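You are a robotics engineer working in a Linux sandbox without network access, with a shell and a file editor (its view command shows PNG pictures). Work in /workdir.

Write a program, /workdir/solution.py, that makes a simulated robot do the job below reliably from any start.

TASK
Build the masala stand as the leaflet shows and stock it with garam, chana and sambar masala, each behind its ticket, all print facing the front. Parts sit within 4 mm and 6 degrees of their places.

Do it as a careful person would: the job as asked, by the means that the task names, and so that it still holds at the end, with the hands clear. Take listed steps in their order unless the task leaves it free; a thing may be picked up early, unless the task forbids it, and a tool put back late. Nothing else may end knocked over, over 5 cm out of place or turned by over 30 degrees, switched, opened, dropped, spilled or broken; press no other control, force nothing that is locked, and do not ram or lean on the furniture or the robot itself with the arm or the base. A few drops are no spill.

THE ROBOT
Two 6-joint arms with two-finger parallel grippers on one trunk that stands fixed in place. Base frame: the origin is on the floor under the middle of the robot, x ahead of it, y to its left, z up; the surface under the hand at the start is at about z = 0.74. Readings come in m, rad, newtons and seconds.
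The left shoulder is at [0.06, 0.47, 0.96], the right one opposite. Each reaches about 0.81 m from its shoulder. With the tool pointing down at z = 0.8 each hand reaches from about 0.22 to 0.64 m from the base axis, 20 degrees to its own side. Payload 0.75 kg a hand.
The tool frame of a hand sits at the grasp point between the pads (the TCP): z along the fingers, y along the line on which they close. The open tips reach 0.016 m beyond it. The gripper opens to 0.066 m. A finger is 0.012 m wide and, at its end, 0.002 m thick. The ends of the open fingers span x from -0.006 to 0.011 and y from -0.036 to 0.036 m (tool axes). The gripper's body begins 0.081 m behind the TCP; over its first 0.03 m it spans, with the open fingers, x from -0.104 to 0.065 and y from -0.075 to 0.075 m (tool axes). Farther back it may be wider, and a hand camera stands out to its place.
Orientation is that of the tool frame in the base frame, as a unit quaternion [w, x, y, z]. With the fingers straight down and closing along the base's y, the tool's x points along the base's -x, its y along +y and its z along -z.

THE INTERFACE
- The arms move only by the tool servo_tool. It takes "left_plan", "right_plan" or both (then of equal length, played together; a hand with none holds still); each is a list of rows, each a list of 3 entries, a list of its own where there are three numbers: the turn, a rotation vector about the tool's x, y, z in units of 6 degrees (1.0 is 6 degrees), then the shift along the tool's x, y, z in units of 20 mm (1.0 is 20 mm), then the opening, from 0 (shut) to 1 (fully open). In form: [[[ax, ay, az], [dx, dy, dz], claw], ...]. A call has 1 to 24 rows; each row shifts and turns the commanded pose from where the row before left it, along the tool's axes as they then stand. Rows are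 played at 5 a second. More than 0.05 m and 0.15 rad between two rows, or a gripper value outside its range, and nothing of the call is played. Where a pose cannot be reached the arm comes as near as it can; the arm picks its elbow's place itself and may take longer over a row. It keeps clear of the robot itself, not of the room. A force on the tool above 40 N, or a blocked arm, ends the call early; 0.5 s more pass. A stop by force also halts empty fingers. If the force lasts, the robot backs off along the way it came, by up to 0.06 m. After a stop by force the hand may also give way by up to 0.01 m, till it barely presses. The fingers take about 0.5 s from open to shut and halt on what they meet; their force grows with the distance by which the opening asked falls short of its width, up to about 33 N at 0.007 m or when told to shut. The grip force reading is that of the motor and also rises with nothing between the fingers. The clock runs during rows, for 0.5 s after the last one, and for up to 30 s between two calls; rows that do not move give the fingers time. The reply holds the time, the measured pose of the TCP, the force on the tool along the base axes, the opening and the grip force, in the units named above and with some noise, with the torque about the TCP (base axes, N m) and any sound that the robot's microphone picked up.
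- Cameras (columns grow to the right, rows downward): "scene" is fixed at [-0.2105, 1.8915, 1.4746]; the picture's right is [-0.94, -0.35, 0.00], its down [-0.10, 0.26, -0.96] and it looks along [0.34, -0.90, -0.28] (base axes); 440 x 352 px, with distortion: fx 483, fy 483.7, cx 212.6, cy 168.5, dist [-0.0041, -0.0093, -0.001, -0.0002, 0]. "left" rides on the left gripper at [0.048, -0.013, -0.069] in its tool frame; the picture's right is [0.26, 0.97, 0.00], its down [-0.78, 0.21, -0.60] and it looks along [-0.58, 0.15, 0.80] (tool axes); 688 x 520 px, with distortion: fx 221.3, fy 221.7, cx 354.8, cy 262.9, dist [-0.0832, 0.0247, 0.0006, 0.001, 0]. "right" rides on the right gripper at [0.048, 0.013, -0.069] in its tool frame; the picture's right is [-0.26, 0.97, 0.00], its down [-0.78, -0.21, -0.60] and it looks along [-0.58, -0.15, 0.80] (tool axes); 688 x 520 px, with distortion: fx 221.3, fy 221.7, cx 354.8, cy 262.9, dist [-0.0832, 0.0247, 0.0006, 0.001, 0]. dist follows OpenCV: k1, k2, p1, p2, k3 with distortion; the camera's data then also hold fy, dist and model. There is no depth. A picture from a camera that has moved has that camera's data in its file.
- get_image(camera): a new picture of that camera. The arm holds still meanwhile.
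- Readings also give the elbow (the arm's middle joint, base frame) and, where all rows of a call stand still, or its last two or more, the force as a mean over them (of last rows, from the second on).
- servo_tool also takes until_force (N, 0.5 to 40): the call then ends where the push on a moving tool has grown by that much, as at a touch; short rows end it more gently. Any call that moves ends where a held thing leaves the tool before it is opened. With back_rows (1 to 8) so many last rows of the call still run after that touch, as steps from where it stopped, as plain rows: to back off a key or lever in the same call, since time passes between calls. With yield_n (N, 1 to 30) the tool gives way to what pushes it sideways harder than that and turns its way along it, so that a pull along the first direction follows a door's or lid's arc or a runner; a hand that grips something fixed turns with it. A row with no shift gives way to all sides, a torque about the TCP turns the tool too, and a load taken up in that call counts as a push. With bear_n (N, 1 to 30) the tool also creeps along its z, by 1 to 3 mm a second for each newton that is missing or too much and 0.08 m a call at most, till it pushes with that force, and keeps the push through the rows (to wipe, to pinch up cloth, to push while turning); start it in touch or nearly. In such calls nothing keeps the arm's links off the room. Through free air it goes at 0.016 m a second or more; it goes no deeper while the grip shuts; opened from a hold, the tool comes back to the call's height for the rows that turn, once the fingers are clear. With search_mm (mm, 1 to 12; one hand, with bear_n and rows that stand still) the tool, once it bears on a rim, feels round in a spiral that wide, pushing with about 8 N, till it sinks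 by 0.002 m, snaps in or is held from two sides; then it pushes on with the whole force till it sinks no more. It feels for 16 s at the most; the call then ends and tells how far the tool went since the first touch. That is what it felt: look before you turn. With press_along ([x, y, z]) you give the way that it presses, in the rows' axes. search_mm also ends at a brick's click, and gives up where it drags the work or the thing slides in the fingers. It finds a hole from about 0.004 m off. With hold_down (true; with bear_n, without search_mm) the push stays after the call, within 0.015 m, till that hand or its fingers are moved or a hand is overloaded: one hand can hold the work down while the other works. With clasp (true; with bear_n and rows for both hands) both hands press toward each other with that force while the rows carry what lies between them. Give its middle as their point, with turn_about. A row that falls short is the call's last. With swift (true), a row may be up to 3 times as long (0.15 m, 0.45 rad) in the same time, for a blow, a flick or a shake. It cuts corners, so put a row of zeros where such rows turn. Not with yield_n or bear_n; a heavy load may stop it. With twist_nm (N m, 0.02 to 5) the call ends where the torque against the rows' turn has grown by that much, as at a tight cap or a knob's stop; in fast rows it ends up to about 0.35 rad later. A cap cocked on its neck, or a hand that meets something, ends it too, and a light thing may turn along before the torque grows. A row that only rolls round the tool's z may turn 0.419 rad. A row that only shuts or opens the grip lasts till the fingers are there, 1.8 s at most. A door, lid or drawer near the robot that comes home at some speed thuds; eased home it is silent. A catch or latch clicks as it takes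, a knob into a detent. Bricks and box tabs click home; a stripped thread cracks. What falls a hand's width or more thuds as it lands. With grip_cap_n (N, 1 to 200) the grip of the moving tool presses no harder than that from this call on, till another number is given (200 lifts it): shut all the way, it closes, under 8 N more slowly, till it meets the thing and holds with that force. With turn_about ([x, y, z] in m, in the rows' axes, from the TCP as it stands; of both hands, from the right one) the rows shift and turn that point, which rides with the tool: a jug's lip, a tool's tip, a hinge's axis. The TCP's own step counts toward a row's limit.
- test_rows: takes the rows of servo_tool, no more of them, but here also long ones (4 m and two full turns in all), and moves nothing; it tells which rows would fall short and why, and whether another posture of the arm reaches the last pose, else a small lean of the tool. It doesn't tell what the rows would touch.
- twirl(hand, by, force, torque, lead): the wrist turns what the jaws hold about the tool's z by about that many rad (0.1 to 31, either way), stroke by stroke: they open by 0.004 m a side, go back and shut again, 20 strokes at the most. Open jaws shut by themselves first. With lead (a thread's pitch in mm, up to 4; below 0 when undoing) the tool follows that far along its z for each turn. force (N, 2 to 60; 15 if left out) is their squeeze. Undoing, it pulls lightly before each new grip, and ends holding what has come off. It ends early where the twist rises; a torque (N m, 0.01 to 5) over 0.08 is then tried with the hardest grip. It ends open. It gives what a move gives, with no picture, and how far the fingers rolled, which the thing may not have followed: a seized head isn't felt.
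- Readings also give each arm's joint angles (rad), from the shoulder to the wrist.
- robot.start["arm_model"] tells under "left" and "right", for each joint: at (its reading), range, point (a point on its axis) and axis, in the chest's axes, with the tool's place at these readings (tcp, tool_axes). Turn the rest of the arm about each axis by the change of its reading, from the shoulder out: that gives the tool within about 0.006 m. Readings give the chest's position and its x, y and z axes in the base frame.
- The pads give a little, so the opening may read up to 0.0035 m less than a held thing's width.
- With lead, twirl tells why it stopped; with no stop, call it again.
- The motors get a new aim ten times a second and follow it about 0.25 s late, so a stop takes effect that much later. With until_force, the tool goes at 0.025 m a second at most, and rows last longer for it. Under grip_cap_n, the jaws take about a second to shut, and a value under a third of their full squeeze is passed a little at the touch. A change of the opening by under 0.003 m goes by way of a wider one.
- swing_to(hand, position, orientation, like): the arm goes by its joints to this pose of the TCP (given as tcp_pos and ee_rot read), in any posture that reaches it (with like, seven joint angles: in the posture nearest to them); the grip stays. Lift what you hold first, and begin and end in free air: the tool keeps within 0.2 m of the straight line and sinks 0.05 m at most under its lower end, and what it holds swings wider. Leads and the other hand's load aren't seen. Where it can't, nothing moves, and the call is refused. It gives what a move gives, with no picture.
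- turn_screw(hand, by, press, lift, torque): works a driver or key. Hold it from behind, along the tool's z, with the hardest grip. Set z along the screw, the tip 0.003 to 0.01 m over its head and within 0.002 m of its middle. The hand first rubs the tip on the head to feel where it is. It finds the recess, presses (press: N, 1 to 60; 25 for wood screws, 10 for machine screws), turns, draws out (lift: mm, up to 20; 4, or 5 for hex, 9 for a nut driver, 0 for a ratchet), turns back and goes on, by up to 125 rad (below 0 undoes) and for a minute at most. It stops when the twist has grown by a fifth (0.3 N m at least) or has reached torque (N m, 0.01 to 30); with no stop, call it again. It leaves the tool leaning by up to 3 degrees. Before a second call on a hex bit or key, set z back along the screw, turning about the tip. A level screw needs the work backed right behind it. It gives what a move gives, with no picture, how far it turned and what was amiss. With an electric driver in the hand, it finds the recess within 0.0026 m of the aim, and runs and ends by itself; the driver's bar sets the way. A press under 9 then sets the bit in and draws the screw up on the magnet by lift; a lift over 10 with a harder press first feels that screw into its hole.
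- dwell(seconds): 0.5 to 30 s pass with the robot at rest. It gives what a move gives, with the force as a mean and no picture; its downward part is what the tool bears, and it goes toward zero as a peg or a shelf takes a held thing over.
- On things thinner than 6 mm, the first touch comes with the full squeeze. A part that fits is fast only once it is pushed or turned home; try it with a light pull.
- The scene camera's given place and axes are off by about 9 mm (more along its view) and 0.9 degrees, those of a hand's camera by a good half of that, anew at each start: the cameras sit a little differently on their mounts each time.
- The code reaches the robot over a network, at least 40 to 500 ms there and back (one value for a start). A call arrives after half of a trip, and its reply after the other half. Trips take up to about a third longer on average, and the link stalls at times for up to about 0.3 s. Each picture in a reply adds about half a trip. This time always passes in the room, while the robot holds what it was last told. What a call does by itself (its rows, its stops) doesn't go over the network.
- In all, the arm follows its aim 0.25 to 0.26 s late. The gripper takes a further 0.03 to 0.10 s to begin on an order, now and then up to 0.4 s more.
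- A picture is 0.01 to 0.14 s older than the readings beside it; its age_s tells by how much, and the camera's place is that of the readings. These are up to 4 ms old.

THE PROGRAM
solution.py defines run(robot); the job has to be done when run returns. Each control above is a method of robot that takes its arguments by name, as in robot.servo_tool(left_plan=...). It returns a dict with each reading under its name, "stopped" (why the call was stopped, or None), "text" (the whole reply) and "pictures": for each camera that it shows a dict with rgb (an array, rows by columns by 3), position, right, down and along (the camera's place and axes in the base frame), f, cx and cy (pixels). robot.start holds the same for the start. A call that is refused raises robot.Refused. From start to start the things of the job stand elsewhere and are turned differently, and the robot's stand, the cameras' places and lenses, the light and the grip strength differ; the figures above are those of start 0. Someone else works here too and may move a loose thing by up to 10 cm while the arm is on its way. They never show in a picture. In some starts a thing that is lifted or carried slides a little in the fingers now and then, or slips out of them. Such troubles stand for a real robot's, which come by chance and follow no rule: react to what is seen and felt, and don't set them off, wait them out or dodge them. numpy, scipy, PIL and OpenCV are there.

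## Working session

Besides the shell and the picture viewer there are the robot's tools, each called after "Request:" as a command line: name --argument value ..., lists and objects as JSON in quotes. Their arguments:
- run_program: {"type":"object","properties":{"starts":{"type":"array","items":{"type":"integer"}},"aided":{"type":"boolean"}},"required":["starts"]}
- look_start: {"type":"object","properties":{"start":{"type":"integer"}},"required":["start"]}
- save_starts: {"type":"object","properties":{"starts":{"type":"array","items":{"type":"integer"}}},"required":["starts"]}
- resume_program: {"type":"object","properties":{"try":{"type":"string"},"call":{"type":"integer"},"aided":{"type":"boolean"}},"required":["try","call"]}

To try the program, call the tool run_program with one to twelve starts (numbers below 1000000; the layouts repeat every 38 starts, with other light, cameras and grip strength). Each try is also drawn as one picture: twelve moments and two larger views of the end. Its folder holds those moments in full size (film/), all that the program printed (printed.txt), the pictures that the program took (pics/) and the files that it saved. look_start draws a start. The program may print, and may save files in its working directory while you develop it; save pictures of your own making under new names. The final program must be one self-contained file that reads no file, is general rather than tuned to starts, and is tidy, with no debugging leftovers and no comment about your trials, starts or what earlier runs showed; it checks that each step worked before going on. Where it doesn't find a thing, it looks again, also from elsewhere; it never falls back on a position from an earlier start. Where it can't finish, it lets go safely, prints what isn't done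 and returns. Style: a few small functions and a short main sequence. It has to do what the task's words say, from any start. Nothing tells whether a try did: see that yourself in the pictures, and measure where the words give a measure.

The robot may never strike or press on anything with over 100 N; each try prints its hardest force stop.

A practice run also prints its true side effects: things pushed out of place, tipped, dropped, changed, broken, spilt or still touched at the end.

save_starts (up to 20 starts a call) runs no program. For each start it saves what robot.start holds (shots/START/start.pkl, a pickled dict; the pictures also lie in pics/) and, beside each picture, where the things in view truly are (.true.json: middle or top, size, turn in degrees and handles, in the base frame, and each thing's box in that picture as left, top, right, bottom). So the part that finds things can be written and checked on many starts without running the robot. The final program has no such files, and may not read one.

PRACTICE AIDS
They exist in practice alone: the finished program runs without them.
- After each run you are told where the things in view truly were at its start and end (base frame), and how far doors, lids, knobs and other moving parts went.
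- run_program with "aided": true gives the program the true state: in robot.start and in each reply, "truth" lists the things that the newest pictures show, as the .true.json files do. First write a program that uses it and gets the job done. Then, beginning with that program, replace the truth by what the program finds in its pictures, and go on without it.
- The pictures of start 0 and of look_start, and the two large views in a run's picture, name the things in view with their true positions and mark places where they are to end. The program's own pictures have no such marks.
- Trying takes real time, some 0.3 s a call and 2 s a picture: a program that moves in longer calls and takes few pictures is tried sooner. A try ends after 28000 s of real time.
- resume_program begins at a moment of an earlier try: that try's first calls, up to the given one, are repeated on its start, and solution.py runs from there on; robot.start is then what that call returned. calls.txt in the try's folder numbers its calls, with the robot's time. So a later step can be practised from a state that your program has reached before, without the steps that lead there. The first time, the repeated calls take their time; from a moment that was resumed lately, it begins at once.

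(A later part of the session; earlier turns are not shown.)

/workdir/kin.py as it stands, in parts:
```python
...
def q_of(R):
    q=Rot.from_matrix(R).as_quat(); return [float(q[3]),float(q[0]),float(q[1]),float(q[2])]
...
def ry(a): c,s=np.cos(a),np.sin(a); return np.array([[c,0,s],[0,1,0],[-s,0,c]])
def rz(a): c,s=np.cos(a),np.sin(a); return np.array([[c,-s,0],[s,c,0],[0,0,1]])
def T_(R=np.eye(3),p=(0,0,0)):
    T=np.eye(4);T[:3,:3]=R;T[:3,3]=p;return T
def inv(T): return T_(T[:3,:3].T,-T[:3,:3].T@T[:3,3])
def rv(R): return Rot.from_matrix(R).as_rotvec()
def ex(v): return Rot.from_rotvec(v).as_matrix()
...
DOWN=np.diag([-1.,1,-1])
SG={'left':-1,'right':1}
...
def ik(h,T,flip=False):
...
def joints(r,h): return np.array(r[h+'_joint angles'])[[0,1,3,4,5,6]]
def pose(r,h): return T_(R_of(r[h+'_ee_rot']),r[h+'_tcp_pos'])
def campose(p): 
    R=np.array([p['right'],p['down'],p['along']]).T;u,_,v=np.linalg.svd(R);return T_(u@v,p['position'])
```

```bash
cd /workdir; cat > dev.py <<'E'
from kin import *
import pickle
np.set_printoptions(precision=4,suppress=True,linewidth=200)
class Bot:
    def __init__(s,robot):
        s.robot=robot;s.r=robot.start;s.cmd={h:pose(s.r,h) for h in SG};s.g={h:1.0 for h in SG};s.log=[]
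    def rec(s,kind,h,r):
        s.r=r;s.log.append(dict(kind=kind,h=h,cmd={k:v.copy() for k,v in s.cmd.items()},r=r));return r
    def swing(s,h,T):
        q=ik(h,T)
        if q is None: print('no ik',h,T[:3,3]);return None
        try: r=s.robot.swing_to(hand=h,position=T[:3,3].tolist(),orientation=q_of(T[:3,:3]),like=[float(x) for x in np.insert(q,2,0)])
        except s.robot.Refused as e: print('refused',e);return None
        s.cmd[h]=T.copy();return s.rec('swing',h,r)
    def rows(s,h,Ts,g=None,**k):
        if g is not None: s.g[h]=g
        rows=[];c=s.cmd[h]
        for T in Ts:
            d=inv(c)@T;rows.append([(rv(d[:3,:3])/(6*D)).tolist(),(d[:3,3]/0.02).tolist(),s.g[h]]);c=T
        r=s.robot.servo_tool(**{h+'_plan':rows},**k);s.cmd[h]=c.copy()
        if r['stopped']: print('STOP',r['stopped'])
        return s.rec('rows',h,r)
    def line(s,h,T,g=None,step=0.02,**k):
        c=s.cmd[h];w=rv(c[:3,:3].T@T[:3,:3]);n=int(max(1,np.ceil(np.linalg.norm(T[:3,3]-c[:3,3])/step),np.ceil(np.linalg.norm(w)/0.12)))
        Ts=[T_(c[:3,:3]@ex(w*i/n),c[:3,3]+(T[:3,3]-c[:3,3])*i/n) for i in range(1,n+1)]
        for i in range(0,n,24): r=s.rows(h,Ts[i:i+24],g,**k)
        return r
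    def fix(s,h,T,n=3):
        for i in range(n):
            P=pose(s.r,h);c=s.cmd[h];s.line(h,T_(T[:3,:3]@P[:3,:3].T@c[:3,:3],c[:3,3]+0.8*(T[:3,3]-P[:3,3])))
    def grip(s,h,g,**k): return s.rows(h,[s.cmd[h]]*2,g,**k)
    def pic(s,h): return s.rec('pic',h,s.robot.get_image(camera=h))
    def save(s): pickle.dump(s.log,open('log.pkl','wb'))
def tool(p,yaw=0,tilt=0,spin=0): return T_(rz(yaw*D)@ry(-tilt*D)@DOWN@rz(spin*D),p)
E
cat > solution.py <<'E'
import sys; sys.path.insert(0,'/workdir')
from dev import *
def run(robot):
    b=Bot(robot)
    b.swing('left',tool([0.35,0.35,1.05]))
    for a in [([0.42,-0.08,1.0],20,0),([0.50,-0.05,0.92],30,10),([0.55,-0.10,0.88],10,15),([0.47,-0.12,0.85],0,10),([0.46,-0.0,0.86],40,15),([0.58,-0.12,0.87],60,20),([0.56,-0.06,0.87],45,30),([0.46,-0.16,0.88],80,10),([0.63,-0.14,0.87],30,35),([0.45,-0.2,1.0],0,0),([0.35,-0.25,0.87],0,0),([0.35,-0.25,1.05],0,0)]:
        if b.swing('right',tool(*a)): b.pic('right')
    b.swing('right',tool([0.3,-0.35,1.05]))
    for a in [([0.42,0.06,1.0],-20,0),([0.50,0.03,0.92],-30,10),([0.55,0.08,0.88],-10,15),([0.47,0.1,0.87],0,10),([0.46,-0.0,0.86],-40,15),([0.58,0.1,0.89],-60,20),([0.56,0.04,0.87],-45,30),([0.42,0.06,1.0],-20,0)]:
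        if b.swing('left',tool(*a)): b.pic('left')
    b.save()
E
cat > mont.py <<'E'
import sys,glob
from PIL import Image,ImageDraw
def mont(files,out,cols=3,scale=1.0,rot=True,crop=None):
    ims=[]
    for f in files:
        im=Image.open(f).convert('RGB') if isinstance(f,str) else Image.fromarray(f)
        if rot: im=im.rotate(180)
        if crop: im=im.crop(crop)
        im=im.resize((int(im.width*scale),int(im.height*scale)),Image.LANCZOS)
        if isinstance(f,str): ImageDraw.Draw(im).text((3,3),f.split('/')[-1],fill=(0,255,255))
        ims.append(im)
    w,h=max(i.width for i in ims),max(i.height for i in ims);W=Image.new('RGB',(w*min(cols,len(ims)),h*((len(ims)+cols-1)//cols)))
    for i,im in enumerate(ims): W.paste(im,(i%cols*w,i//cols*h))
    W.save(out)
if __name__=='__main__':
    mont(sys.argv[3:],'v/a.png',int(sys.argv[1]),float(sys.argv[2]))
E
```

```text
(no output)
```

Request:
run_program --starts '[15]' --aided true

```text
start 15: the program ran to its end; ended at 31 s after 40 calls; force stops 0; side effects: none; picture: runs/005_start15/film.png
truly, at the start (base frame, m): stepped stand base middle [0.504, -0.009, 0.78], turned -90.0 degrees; lane divider middle [0.547, -0.241, 0.802], turned -91.0 degrees; lane divider middle [0.546, -0.277, 0.802], turned -91.0 degrees; lane divider middle [0.546, -0.313, 0.802], turned -91.0 degrees; lane divider middle [0.546, -0.349, 0.802], turned -91.0 degrees; header post middle [0.416, -0.435, 0.838], turned -107.0 degrees; header post middle [0.464, -0.45, 0.838], turned -107.0 degrees; header sign middle [0.348, 0.0, 0.775], turned -90.0 degrees; ticket rail middle [0.284, -0.003, 0.75], turned -85.0 degrees; price ticket middle [0.342, -0.287, 0.767], turned -83.0 degrees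; price ticket middle [0.381, -0.282, 0.767], turned -83.0 degrees; price ticket middle [0.302, -0.292, 0.767], turned -83.0 degrees; organic chana masala box middle [0.293, 0.243, 0.795], turned -105.0 degrees; organic garam masala box middle [0.309, 0.38, 0.795], turned -170.0 degrees; organic sambar masala box middle [0.413, 0.386, 0.795], turned -17.0 degrees; organic garam masala box middle [0.447, 0.219, 0.795], turned -114.0 degrees
truly, at the end (base frame, m): stepped stand base middle [0.504, -0.009, 0.78], turned -90.0 degrees; lane divider middle [0.547, -0.241, 0.802], turned -91.0 degrees; lane divider middle [0.546, -0.277, 0.802], turned -91.0 degrees; lane divider middle [0.546, -0.313, 0.802], turned -91.0 degrees; lane divider middle [0.546, -0.349, 0.802], turned -91.0 degrees; header post middle [0.416, -0.435, 0.838], turned -107.0 degrees; header post middle [0.464, -0.45, 0.838], turned -107.0 degrees; header sign middle [0.348, 0.0, 0.775], turned -90.0 degrees; ticket rail middle [0.284, -0.003, 0.75], turned -85.0 degrees; price ticket middle [0.342, -0.287, 0.767], turned -83.0 degrees; price ticket middle [0.381, -0.282, 0.767], turned -83.0 degrees; price ticket middle [0.302, -0.292, 0.767], turned -83.0 degrees; organic chana masala box middle [0.293, 0.243, 0.795], turned -105.0 degrees; organic garam masala box middle [0.309, 0.38, 0.795], turned -170.0 degrees; organic sambar masala box middle [0.413, 0.386, 0.795], turned -17.0 degrees; organic garam masala box middle [0.447, 0.219, 0.795], turned -114.0 degrees
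no ik left [0.5  0.03 0.92]
```

```bash
cd /workdir; ls runs/005_start15/pics/*.png | grep -v 000_ | tr '\n' ' '; python3 mont.py 3 1 $(ls runs/005_start15/pics/*right.png | grep -v 000_ | head -9)
```

```text
runs/005_start15/pics/003_right.png runs/005_start15/pics/005_right.png runs/005_start15/pics/008_right.png runs/005_start15/pics/010_right.png runs/005_start15/pics/012_right.png runs/005_start15/pics/014_right.png runs/005_start15/pics/017_right.png runs/005_start15/pics/019_right.png runs/005_start15/pics/021_right.png runs/005_start15/pics/023_right.png runs/005_start15/pics/026_right.png runs/005_start15/pics/028_right.png runs/005_start15/pics/031_left.png runs/005_start15/pics/034_left.png runs/005_start15/pics/036_left.png runs/005_start15/pics/038_left.png runs/005_start15/pics/040_left.png runs/005_start15/pics/043_left.png runs/005_start15/pics/045_left.png 
```

View /workdir/v/a.png

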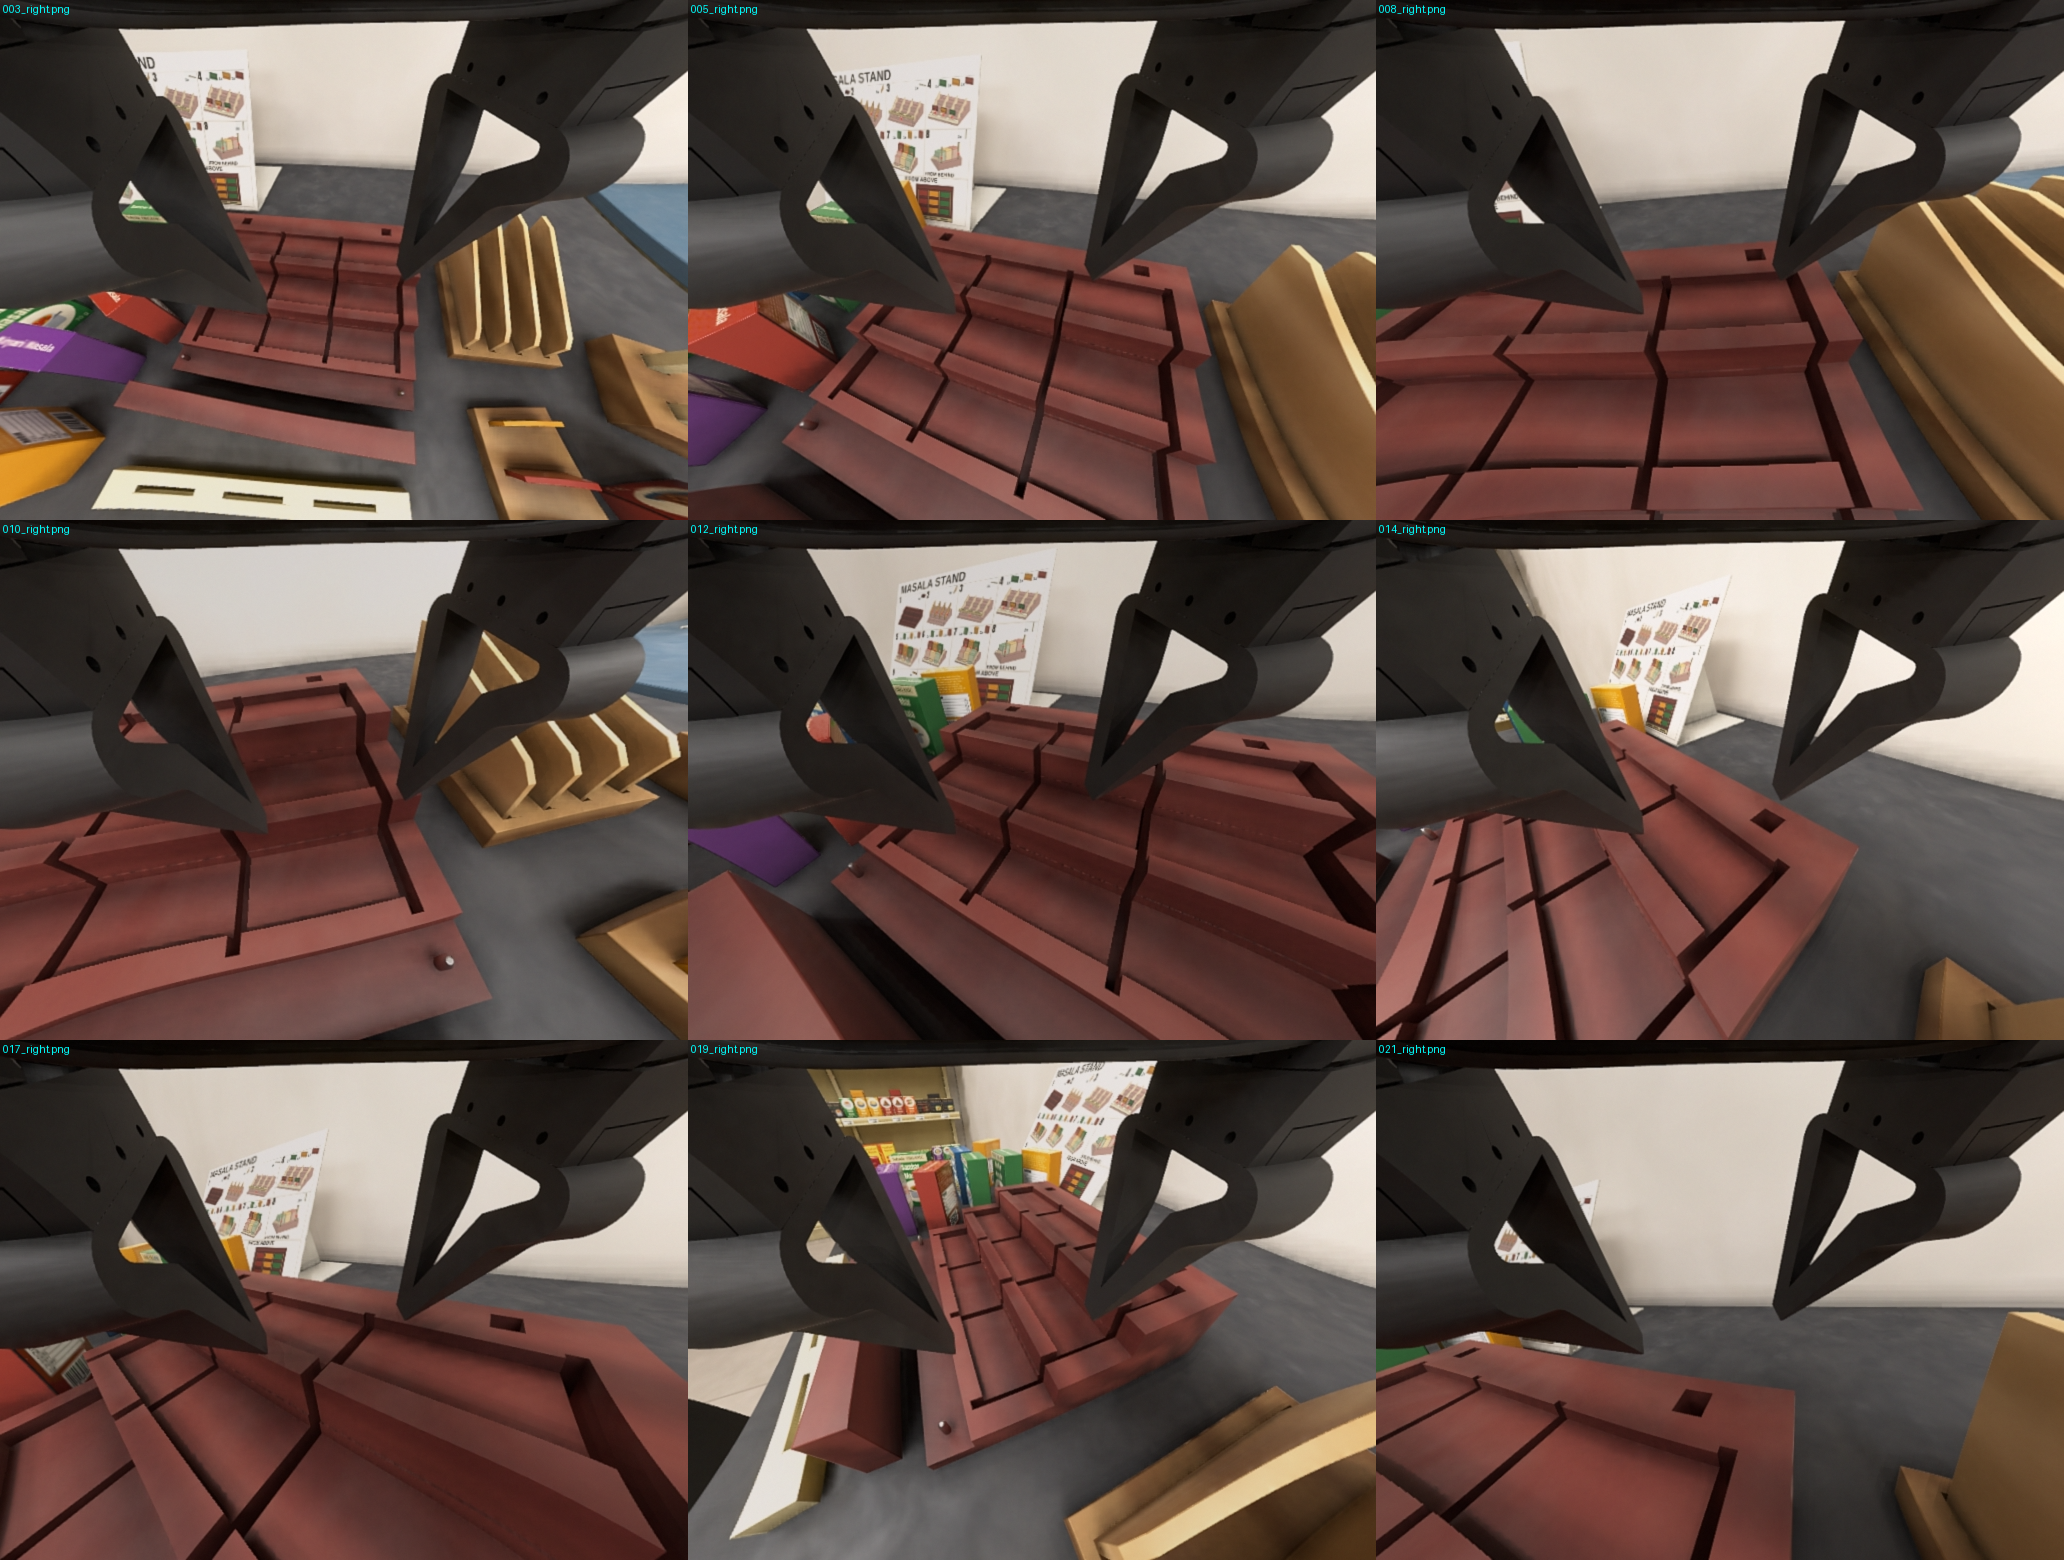

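```bash
cd /workdir; cat > vis.py <<'E'
from kin import *
import cv2
K=dict(f=221.3,fy=221.7,cx=354.8,cy=262.9,dist=np.array([-0.0832,0.0247,0.0006,0.001,0]))
def proj(P,K=K):
    z=np.maximum(P[...,2],1e-4);x=P[...,0]/z;y=P[...,1]/z;k1,k2,p1,p2,k3=K['dist'];r=x*x+y*y;d=1+r*(k1+r*(k2+r*k3))
    return np.stack([K['f']*(x*d+2*p1*x*y+p2*(r+2*x*x))+K['cx'],K['fy']*(y*d+p1*(r+2*y*y)+2*p2*x*y)+K['cy']],-1)
def unproj(uv,K=K):
    uv=np.asarray(uv,float);M=np.array([[K['f'],0,K['cx']],[0,K['fy'],K['cy']],[0,0,1]])
    n=cv2.undistortPointsIter(uv.reshape(-1,1,2),M,np.asarray(K['dist']),None,None,(3,50,1e-9)).reshape(uv.shape)
    return np.concatenate([n,np.ones(n.shape[:-1]+(1,))],-1)
def tf(T,P): return np.asarray(P)@T[:3,:3].T+T[:3,3]
def dT(x): return T_(ex(x[3:6]),x[:3])
def loadlog(run):
    import pickle,glob
    return pickle.load(open(glob.glob(f'/workdir/runs/{run:03d}_*/log.pkl')[0],'rb'))
def pics(run):
    return [dict(h=e['h'],pic=e['r']['pictures'][e['h']],r=e['r'],cmd=e['cmd']) for e in loadlog(run) if e['kind']=='pic']
E
cat > ba0.py <<'E'
from vis import *
from scipy.optimize import least_squares
np.set_printoptions(precision=2,suppress=True,linewidth=200)
P=pics(5)
off=[(688*(i%3),520*(i//3)) for i in range(9)]
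ix={3:0,5:1,8:2,10:3,12:4,14:5,17:6,19:7,21:8}
par=dict(h0=.012,y0=-.09,h1=.03,y1=-.03,h2=.055,y2=.03,hx=.12,hy=.105,px=.145,py=-.108,ph=.02,s1=.045,s2=.135,ys0=-.085,ys1=.085,l3=.045,l2=-.02)
O={"(.16,-.122,h0)":{3:(415,408),10:(492,997),19:(927,1465)},"(-.16,-.122,h0)":{3:(174,369),5:(783,441),12:(832,882)},
"(.16,y0,h1)":{3:(415,378),10:(461,912),19:(972,1425)},"(-.16,y0,h1)":{3:(183,337),5:(811,393),12:(860,840)},
"(.16,y1,h2)":{3:(417,325),5:(1214,462),8:(1921,510),10:(420,794),19:(1059,1380)},"(-.16,y1,h2)":{5:(846,327)},
"(.16,y2,.08)":{5:(1211,354),8:(1862,339),10:(389,712),14:(1730,1036),19:(1133,1341)},
"(.16,.122,.08)":{5:(1187,267),10:(357,668),14:(1858,848),17:(625,1324),19:(1237,1293),21:(1795,1390),12:(1329,745)},
"(hx,hy,.08)":{3:(386,232),5:(1141,270),8:(1755,254),10:(314,678),12:(1256,744),14:(1768,821),17:(507,1323),21:(1692,1402)},
"(-hx,hy,.08)":{3:(247,221),5:(946,237),12:(1012,708),14:(1617,730),21:(1466,1352)},
"(px,py,ph)":{3:(402,393),10:(449,961),19:(942,1423)},"(-px,py,ph)":{3:(183,357),5:(803,424),12:(852,866)},
"(s1,ys0,h1)":{3:(326,362),5:(1019,496),10:(233,955),12:(1112,993)},"(-s1,ys0,h1)":{3:(258,350),5:(909,441),12:(964,902)},
"(s2,ys0,h1)":{3:(399,371),10:(417,912),19:(978,1407)},"(s2,ys1,.08)":{5:(1168,290),14:(1785,863),17:(573,1356),21:(1728,1448),10:(345,684)},
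"(s1,ys1,.08)":{3:(341,238),5:(1070,272),8:(1666,277),14:(1673,786),17:(369,1314),21:(1562,1403)},
"(s2-.004,l3,.08)":{8:(1808,323),17:(619,1466),14:(1703,931)},"(s2-.004,l2,h2)":{5:(1167,423),8:(1838,463)}}
B=T_(rz(-90*D),[.504,-.009,.74])
C0=[campose(p['pic']) for p in P[:9]]
def res(x):
    d=dict(zip(par,x[:len(par)]));o=[]
    Cs=[inv(C0[i]@dT(x[len(par)+6*i:][:6]))@B for i in range(9)]
    for e,obs in O.items():
        X=np.array(eval(e,{},d))
        for k,(u,v) in obs.items():
            i=ix[k];o+=list(proj(tf(Cs[i],X))-[687-(u-off[i][0]),519-(v-off[i][1])])
    return np.r_[o,x[len(par):]*1]
s=least_squares(res,np.r_[list(par.values()),np.zeros(54)],loss='soft_l1')
print({k:round(float(v)*1e3,1) for k,v in zip(par,s.x)},np.std(s.fun[:-54]))
out=[]
for i in range(9):
    x=s.x[len(par)+6*i:][:6];C=C0[i]@dT(x);out.append(C);Tt=pose(P[i]['r'],'right');M=inv(Tt)@C0[i];E=inv(Tt)@C@inv(M)
    print(i,'tool frame err mm',E[:3,3]*1e3,'deg',rv(E[:3,:3])/D,'world',Tt[:3,:3]@E[:3,3]*1e3,joints(P[i]['r'],'right'),'q-qcmd',(joints(P[i]['r'],'right')-ik('right',P[i]['cmd']['right']))*1e3)
np.save('c5.npy',out)
E
python3 ba0.py
```

```text
{'h0': 20.2, 'y0': -88.7, 'h1': 34.0, 'y1': -29.4, 'h2': 56.6, 'y2': 28.8, 'hx': 115.4, 'hy': 105.7, 'px': 143.7, 'py': -106.6, 'ph': 33.1, 's1': 46.1, 's2': 138.4, 'ys0': -84.5, 'ys1': 87.2, 'l3': 40.5, 'l2': -17.4} 1.8201759148075094Traceback (most recent call last):
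  File "/workdir/ba0.py", line 34, in <module>
    x=s.x[len(par)+6*i:][:6];C=C0[i]@dT(x);out.append(C);Tt=pose(P[i]['r'],'right');M=inv(Tt)@C0[i];E=inv(Tt)@C@inv(M)
                                                            ~~~~^^^^^^^^^^^^^^^^^^^
  File "/workdir/kin.py", line 36, in pose
    def pose(r,h): return T_(R_of(r[h+'_ee_rot']),r[h+'_tcp_pos'])
                                  ~^^^^^^^^^^^^^
KeyError: 'right_ee_rot'
```

```bash
cd /workdir; python3 - <<'E'
from vis import *
L=loadlog(5);e=[e for e in L if e['kind']=='pic'][0];print(e['r'].keys(), e['r']['text'])
E
python3 - <<'E'
import re
s=open('/workdir/vis.py').read()
s=s[:s.index('def pics(run)')]+'''def pics(run):
    out=[];r=None
    for e in loadlog(run):
        if e['kind']=='pic': out.append(dict(h=e['h'],pic=e['r']['pictures'][e['h']],r=r,cmd=e['cmd'],truth=e['r'].get('truth')))
        else: r=e['r']
    return out
'''
open('/workdir/vis.py','w').write(s)
s=open('/workdir/dev.py').read()
s=s.replace("s.r=r;s.log","s.r=s.r if kind=='pic' else r;s.log");open('/workdir/dev.py','w').write(s)
E
python3 ba0.py
```

```text
dict_keys(['stopped', 'text', 'taken', 'truth', 'pictures']) taken
{'h0': 20.2, 'y0': -88.7, 'h1': 34.0, 'y1': -29.4, 'h2': 56.6, 'y2': 28.8, 'hx': 115.4, 'hy': 105.7, 'px': 143.7, 'py': -106.6, 'ph': 33.1, 's1': 46.1, 's2': 138.4, 'ys0': -84.5, 'ys1': 87.2, 'l3': 40.5, 'l2': -17.4} 1.8201759148075094
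0 tool frame err mm [  0.76  12.03 -17.71] deg [-1.9  -0.86 -3.05] world [-4.57 11.33 17.6 ] [0.82 0.68 0.78 0.   1.71 0.48] q-qcmd [-1.38  2.57 22.39  0.   -8.55  3.69]
1 tool frame err mm [  1.63   8.53 -13.19] deg [-1.95 -1.79 -3.23] world [-7.46  5.6  12.74] [ 0.78  0.93  0.57 -0.04  1.49  0.26] q-qcmd [ 1.57  6.08  4.31 -0.38  7.02  4.98]
2 tool frame err mm [  3.43   8.14 -13.2 ] deg [-3.61 -1.14 -3.52] world [-7.78  6.99 11.95] [ 0.69  0.91  0.79 -0.13  1.25  0.54] q-qcmd [ 0.8  25.39 -0.84  5.8   4.33 -6.77]
3 tool frame err mm [  5.88   9.54 -14.82] deg [-3.24 -0.59 -3.42] world [-7.86  9.98 13.56] [ 0.75  0.72  1.26 -0.13  1.08  0.81] q-qcmd [-1.57 49.24 -7.63  1.37  6.16 -3.14]
4 tool frame err mm [  0.11  11.29 -16.16] deg [-1.85 -1.58 -3.04] world [-10.29   6.27  15.61] [ 0.88  0.9   0.87 -0.06  1.15  0.21] q-qcmd [-0.93  8.5  15.39 -4.35 -1.35  8.01]
5 tool frame err mm [ -0.22   6.08 -10.3 ] deg [ 2.37 -3.32 -3.46] world [-6.69  0.36  9.91] [ 0.54  0.91  0.84  0.18  1.12 -0.56] q-qcmd [ 1.67 26.8  -3.78 -6.35  9.36  4.74]
6 tool frame err mm [ -0.12   7.56 -13.23] deg [ 0.36 -4.59 -3.11] world [-9.42  1.12 11.93] [ 0.67  0.86  1.03  0.09  0.79 -0.17] q-qcmd [-3.83 52.38 -5.88  3.15  7.85 -5.92]
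7 tool frame err mm [ 38.71  -4.41 -12.95] deg [ -2.8  -26.79  -8.63] world [ -2.64 -40.38   6.92] [ 0.61  0.57  1.42  0.14  1.06 -0.84] q-qcmd [ 3.24 45.24 -6.38 -2.64 -6.63  6.01]
8 tool frame err mm [ -0.02   6.95 -13.48] deg [-0.63 -2.43 -2.67] world [-9.86  2.27 11.3 ] [ 0.53  0.81  1.09  0.    0.66 -0.  ] q-qcmd [ 1.95  7.3  18.85  4.37  5.11 -5.27]
```

```bash
cd /workdir; cat > shp.py <<'E'
from vis import *
from scipy import ndimage as ndi
class Shape:
    """solid given as axis-aligned blocks added (+1) or cut (0) in order"""
    def __init__(s,blocks,n=None):
        g=[np.unique(np.round([b[2*a+k] for b in blocks for k in (0,1)],7)) for a in range(3)]
        mid=np.meshgrid(*[(x[1:]+x[:-1])/2 for x in g],indexing='ij');occ=np.zeros(mid[0].shape,bool)
        for b in blocks:
            occ[np.all([(mid[a]>b[2*a])&(mid[a]<b[2*a+1]) for a in range(3)],0)]=b[6]
        pad=np.pad(occ,1);E=[];I=[];kind=[]
        for a in range(3):
            o=np.moveaxis(pad,a,0)[1:-1].astype(int);u,v=[k for k in range(3) if k!=a]
            code=o[:,:-1,:-1]+2*o[:,1:,:-1]+4*o[:,:-1,1:]+8*o[:,1:,1:]
            for j,k in np.ndindex(code.shape[1:]):
                c=code[:,j,k];cuts=np.r_[0,np.flatnonzero(np.diff(c))+1,len(c)]
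                for i0,i1 in zip(cuts[:-1],cuts[1:]):
                    nb=bin(c[i0]).count('1')
                    if nb%2:
                        e=np.zeros((2,3));e[:,a]=g[a][[i0,i1]];e[:,u]=g[u][j];e[:,v]=g[v][k];E.append(e);kind.append(nb==1)
        s.edges=np.array(E);s.convex=np.array(kind)
        boxes=[];left=occ.copy()
        for idx in np.argwhere(occ):
            if not left[tuple(idx)]: continue
            lo=idx.copy();hi=idx+1
            for a in (2,0,1):
                while hi[a]<occ.shape[a]:
                    h=hi.copy();h[a]+=1
                    if not occ[lo[0]:h[0],lo[1]:h[1],lo[2]:h[2]].all(): break
                    hi=h
            left[lo[0]:hi[0],lo[1]:hi[1],lo[2]:hi[2]]=False
            boxes.append([[g[a][lo[a]] for a in range(3)],[g[a][hi[a]] for a in range(3)]])
        b=np.array(boxes);s.normals=np.r_[np.eye(3),-np.eye(3)];s.offs=np.c_[b[:,1],-b[:,0]]
    def hides(s,eye,P,eps=0.0004):
        d=P-eye;L=np.linalg.norm(d,axis=1);dn=(d@s.normals.T).astype(np.float32);dn[np.abs(dn)<1e-9]=1e-9
        num=(s.offs-1e-5-s.normals@eye).astype(np.float32)
        t0=np.zeros((len(P),len(num)),np.float32);t1=t0+(1-eps/L)[:,None].astype(np.float32)
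        for k in range(len(s.normals)):
            t=num[None,:,k]/dn[:,k,None];pos=dn[:,k,None]>0
            t0=np.where(pos,t0,np.maximum(t0,t));t1=np.where(pos,np.minimum(t1,t),t1)
        return (t0<t1).any(1)
class Prism(Shape):
    """convex outline in y,z extruded along x"""
    def __init__(s,outline,half):
        o=np.array(outline,float);n=np.roll(o,-1,0);E=[]
        for a,b in zip(o,n): E+=[[[half,*a],[half,*b]],[[-half,*a],[-half,*b]],[[-half,*a],[half,*a]]]
        s.edges=np.array(E);s.convex=np.ones(len(E),bool)
        d=n-o;nn=np.c_[np.zeros(len(o)),d[:,1],-d[:,0]];nn/=np.linalg.norm(nn,axis=1)[:,None]
        s.normals=np.r_[nn,[[1,0,0],[-1,0,0]]];s.offs=np.r_[(nn[:,1:]*o).sum(1),half,half][None]
def block(cx,cy,z0,sx,sy,z1,add=1): return [cx-sx/2,cx+sx/2,cy-sy/2,cy+sy/2,z0,z1,add]
def samples(shape,C,others=(),px=5.0,K=K):
    """C: object->camera. returns edge index, fraction"""
    e=tf(C,shape.edges);L=np.linalg.norm(e[:,1]-e[:,0],axis=1)
    dist=np.maximum(np.linalg.norm(e.mean(1),axis=1),0.04)
    n=np.clip(L/dist*K['f']/px,1,80).astype(int);i=np.repeat(np.arange(len(e)),n);t=np.concatenate([(np.arange(k)+.5)/k for k in n])
    X=shape.edges[i,0]*(1-t[:,None])+shape.edges[i,1]*t[:,None];P=tf(C,X);uv=proj(P,K)
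    ok=(P[:,2]>0.015)&(np.hypot(P[:,0],P[:,1])<2.3*P[:,2])&(uv>4).all(1)&(uv<[683,515]).all(1)
    i,t,X,P=i[ok],t[ok],X[ok],P[ok]
    ok=~shape.hides(inv(C)[:3,3],X)
    for sh_,Co in others:
        Ci=inv(Co);ok&=~sh_.hides(Ci[:3,3],tf(Ci,P))
    return i[ok],t[ok]
def at(shape,i,t): return shape.edges[i,0]*(1-t[:,None])+shape.edges[i,1]*t[:,None]
def normals2d(shape,C,i,t):
    X=at(shape,i,t);d=shape.edges[i,1]-shape.edges[i,0];d/=np.linalg.norm(d,axis=1)[:,None]
    uv=proj(tf(C,X));g=proj(tf(C,X+1e-4*d))-uv;g/=np.linalg.norm(g,axis=1)[:,None]+1e-12
    return uv,np.c_[-g[:,1],g[:,0]]
def prep(rgb): return cv2.GaussianBlur(np.sqrt(rgb.astype(np.float32)+8)*16,(0,0),0.6)
def search(img,uv,n,R,floor=1.5):
    s=np.arange(-R-1,R+1.01,.5);tg=np.c_[n[:,1],-n[:,0]];prof=0
    for k in (-1.3,0,1.3):
        m=(uv[:,None]+k*tg[:,None]+s[None,:,None]*n[:,None]).astype(np.float32)
        prof=prof+cv2.remap(img,m[...,0],m[...,1],cv2.INTER_LINEAR,borderMode=cv2.BORDER_REPLICATE)/3
    g=np.linalg.norm(prof[:,2:]-prof[:,:-2],axis=2);s=s[1:-1]
    pk=(g[:,1:-1]>=g[:,:-2])&(g[:,1:-1]>g[:,2:])&(g[:,1:-1]>floor)
    sc=np.where(pk,np.sqrt(np.minimum(g[:,1:-1],25))*np.exp(-.5*(s[1:-1]/(0.7*R))**2),0);j=sc.argmax(1)+1;a=np.arange(len(j))
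    l,c,r=g[a,j-1],g[a,j],g[a,j+1];off=s[j]+.25*(l-r)/np.minimum(l-2*c+r,-1e-6)
    return np.where(sc.max(1)>0,off,0),np.where(sc.max(1)>0,c,0)
def draw(rgb,items,scale=2):
    im=cv2.resize(rgb,None,fx=scale,fy=scale,interpolation=cv2.INTER_CUBIC)
    for k,(s,C) in enumerate(items):
        i,t=samples(s,C,[o for j,o in enumerate(items) if j!=k],px=2.5)
        for u in proj(tf(C,at(s,i,t))): cv2.circle(im,tuple(np.round(((u+.5)*scale-.5)*16).astype(int)),10,[(0,255,255),(0,255,0),(255,255,0),(255,0,255)][k%4],-1,cv2.LINE_AA,4)
    return im
def basemodel(p):
    g=type('G',(),p)
    b=[[-.16,.16,-.122,.122,0,g.h0,1],[-.16,.16,g.y0,.122,0,g.h1,1],[-.16,.16,g.y1,.122,0,g.h2,1],[-.16,.16,g.y2,.122,0,.08,1],
       [-g.s2,g.s2,g.l1,g.y1,g.f1,.08,0],[-g.s2,g.s2,g.l2,g.y2,g.f2,.08,0],[-g.s2,g.s2,g.l3,g.y3,g.f3,.08,0]]
    for x in (-g.s2,-g.s1,g.s1,g.s2): b.append([x-g.sw/2,x+g.sw/2,g.ys0,g.ys1,g.sf,.08,0])
    for x in (-1,1): b.append(block(x*g.hx,g.hy,.05,g.hw,g.hw,.08,0))
    return Shape(b)
E
cat > fitbase.py <<'E'
from shp import *
from mont import mont
from scipy.optimize import least_squares
import pickle
np.set_printoptions(precision=2,suppress=True,linewidth=200)
P=pics(5)[:9];C=list(np.load('c5.npy'));B=T_(rz(-90*D),[.504,-.009,.74])
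par={k:v/1e3 for k,v in dict(h0=20.2,y0=-88.7,h1=34,y1=-29.4,h2=56.6,y2=28.8,hx=115.4,hy=105.7,s1=46.1,s2=138.4,ys0=-84.5,ys1=87.2,l1=-76,l2=-17.4,l3=40.5,y3=85,f1=25,f2=48,f3=71,sw=7.5,hw=15.5,sf=10).items()}
keys=[k for k in par if k!='sf'];use=[0,1,2,3,4,5,6,8]
Cs={i:inv(C[i])@B for i in range(9)};imgs=[prep(p['pic']['rgb']) for p in P]
def fmask(rgb):
    f=cv2.GaussianBlur(rgb,(0,0),1.5).astype(int);return (f[...,0]>f[...,1]*1.35+3)
for R in [6,5,4,3,2.5,2,2]:
    S=basemodel(par);dS=[]
    for k in keys:
        S2=basemodel({**par,k:par[k]+1e-5});assert S2.edges.shape==S.edges.shape;dS.append((S2.edges-S.edges)/1e-5)
    dS=np.array(dS);obs={}
    for v in use:
        i,t=samples(S,Cs[v]);uv,n=normals2d(S,Cs[v],i,t);o,w=search(imgs[v],uv,n,R)
        m=ndi.binary_dilation(fmask(P[v]['pic']['rgb']),iterations=2)[uv[:,1].astype(int),uv[:,0].astype(int)]&(w>4)&(at(S,i,t)[:,2]>0.015)
        obs[v]=(i[m],t[m],(uv+o[:,None]*n)[m],n[m])
    def res(x):
        e=S.edges+np.tensordot(x[:len(keys)],dS,1);o=[]
        for a,v in enumerate(use):
            i,t,uv,n=obs[v];X=e[i,0]*(1-t[:,None])+e[i,1]*t[:,None];o.append(((proj(tf(dT(x[len(keys)+6*a:][:6])@Cs[v],X))-uv)*n).sum(1))
        return np.concatenate(o)
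    s=least_squares(res,np.zeros(len(keys)+6*len(use)),loss='cauchy',f_scale=R/5,x_scale=.001,max_nfev=15)
    for k,d in zip(keys,s.x): par[k]+=d
    for a,v in enumerate(use): Cs[v]=dT(s.x[len(keys)+6*a:][:6])@Cs[v]
    print(R,len(s.fun),np.median(np.abs(s.fun)).round(3))
print({k:round(float(v)*1e3,2) for k,v in par.items()})
S=basemodel(par);mont([draw(P[v]['pic']['rgb'],[(S,Cs[v])]) for v in (1,3,5,7)],'v/a.png',2,0.75)
pickle.dump((par,Cs),open('base5.pkl','wb'))
E
python3 fitbase.py
```

```text
6 6123 0.197
5 6237 0.181
4 6158 0.169
3 6113 0.163
2.5 6130 0.155
2 6127 0.148
2 6126 0.147
{'h0': 28.76, 'y0': -90.46, 'h1': 28.79, 'y1': -31.89, 'h2': 54.41, 'y2': 25.58, 'hx': 114.98, 'hy': 104.42, 's1': 45.93, 's2': 137.84, 'ys0': -85.22, 'ys1': 85.89, 'l1': -76.35, 'l2': -18.82, 'l3': 38.71, 'y3': 82.91, 'f1': 20.72, 'f2': 46.37, 'f3': 72.05, 'sw': 6.68, 'hw': 14.81, 'sf': 10.0}
```

View /workdir/v/a.png

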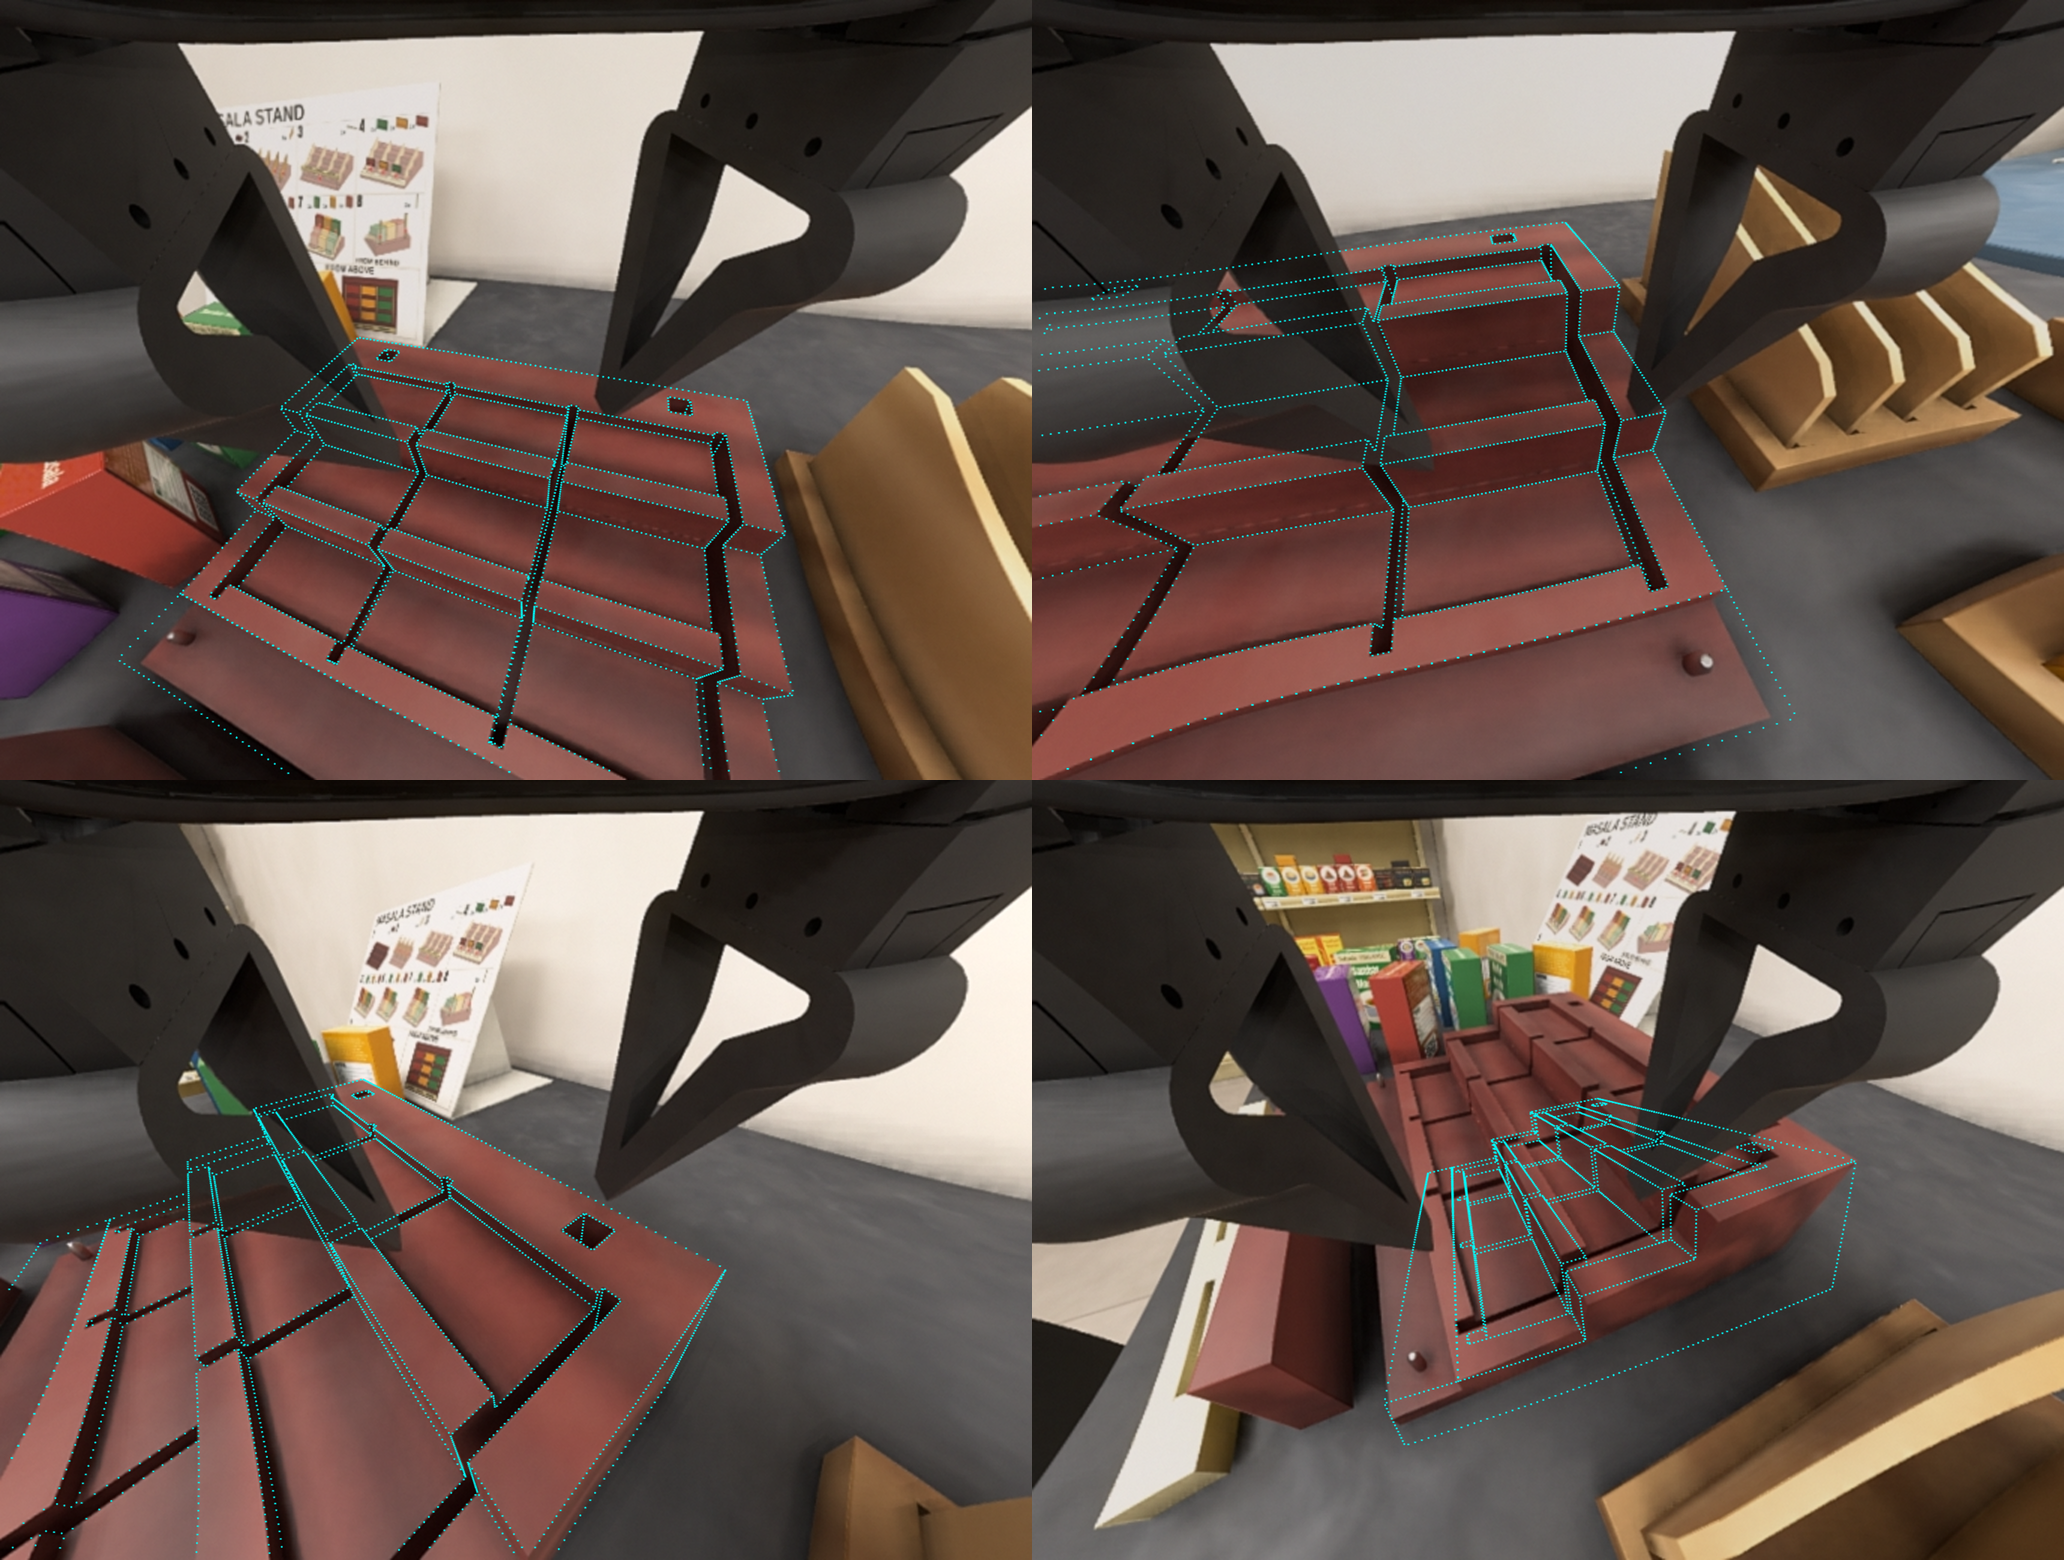

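```bash
cd /workdir; python3 - <<'E'
s=open('fitbase.py').read()
s=s.replace("keys=[k","par,Cs0=pickle.load(open('base5.pkl','rb'));par['h0']=.015\nkeys=[k").replace("use=[0,1,2,3,4,5,6,8]","use=list(range(9))")
s=s.replace("Cs={i:inv(C[i])@B for i in range(9)}","Cs=Cs0;Cs[7]=Cs[5]@inv(B)@campose(P[5]['pic'])@inv(campose(P[7]['pic']))@B").replace("[6,5,4,3,2.5,2,2]","[12,10,8,6,5,4,3,2.5,2,2]").replace(">0.015)",">0.005)").replace("'base5.pkl','wb'","'base5b.pkl','wb'").replace("(1,3,5,7)","(3,7)")
open('fitbase.py','w').write(s)
E
python3 fitbase.py | tail -2; python3 - <<'E'
from shp import *
import pickle
np.set_printoptions(precision=2,suppress=True,linewidth=200)
P=pics(5);par,Cs=pickle.load(open('base5b.pkl','rb'));B=T_(rz(-90*D),[.504,-.009,.74])
for i in range(9):
    C=B@inv(Cs[i]);C0=campose(P[i]['pic']);Tt=pose(P[i]['r'],'right');M=inv(Tt)@C0;E=inv(Tt)@C@inv(M)
    print(i,'tool frame err mm',E[:3,3]*1e3,'deg',rv(E[:3,:3])/D,'world',Tt[:3,:3]@E[:3,3]*1e3,joints(P[i]['r'],'right'))
E
```

```text
2 7203 0.147
{'h0': 28.8, 'y0': -90.46, 'h1': 28.83, 'y1': -31.86, 'h2': 54.41, 'y2': 25.63, 'hx': 114.98, 'hy': 104.44, 's1': 45.95, 's2': 137.88, 'ys0': -85.23, 'ys1': 85.93, 'l1': -76.34, 'l2': -18.78, 'l3': 38.77, 'y3': 82.95, 'f1': 20.72, 'f2': 46.34, 'f3': 72.04, 'sw': 6.68, 'hw': 14.78, 'sf': 10.0}
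0 tool frame err mm [ 8.96 11.25 -7.34] deg [-1.56 -3.14 -3.44] world [-12.14   7.7    7.36] [0.82 0.68 0.78 0.   1.71 0.48]
1 tool frame err mm [  6.89  11.49 -10.44] deg [-0.86 -3.32 -3.34] world [-13.06   5.8    9.18] [ 0.78  0.93  0.57 -0.04  1.49  0.26]
2 tool frame err mm [  7.81  10.51 -12.46] deg [-1.93 -2.89 -3.31] world [-12.22   8.58  10.18] [ 0.69  0.91  0.79 -0.13  1.25  0.54]
3 tool frame err mm [  8.76  10.27 -10.47] deg [-2.7  -2.23 -3.3 ] world [-10.12  10.56   8.83] [ 0.75  0.72  1.26 -0.13  1.08  0.81]
4 tool frame err mm [  4.51  12.87 -11.63] deg [-0.8  -3.34 -3.33] world [-13.73   5.44  10.15] [ 0.88  0.9   0.87 -0.06  1.15  0.21]
5 tool frame err mm [  0.74   8.05 -11.42] deg [ 2.26 -2.95 -3.44] world [-9.02  0.25 10.7 ] [ 0.54  0.91  0.84  0.18  1.12 -0.56]
6 tool frame err mm [  0.5    9.69 -13.66] deg [ 0.63 -3.44 -3.36] world [-11.46   2.09  12.05] [ 0.67  0.86  1.03  0.09  0.79 -0.17]
7 tool frame err mm [-0.96  5.91 -8.55] deg [ 3.07 -2.23 -3.4 ] world [-5.67  0.69  8.73] [ 0.61  0.57  1.42  0.14  1.06 -0.84]
8 tool frame err mm [  1.69   9.04 -15.69] deg [ 0.13 -3.77 -3.3 ] world [-13.19   2.74  12.22] [ 0.53  0.81  1.09  0.    0.66 -0.  ]
```

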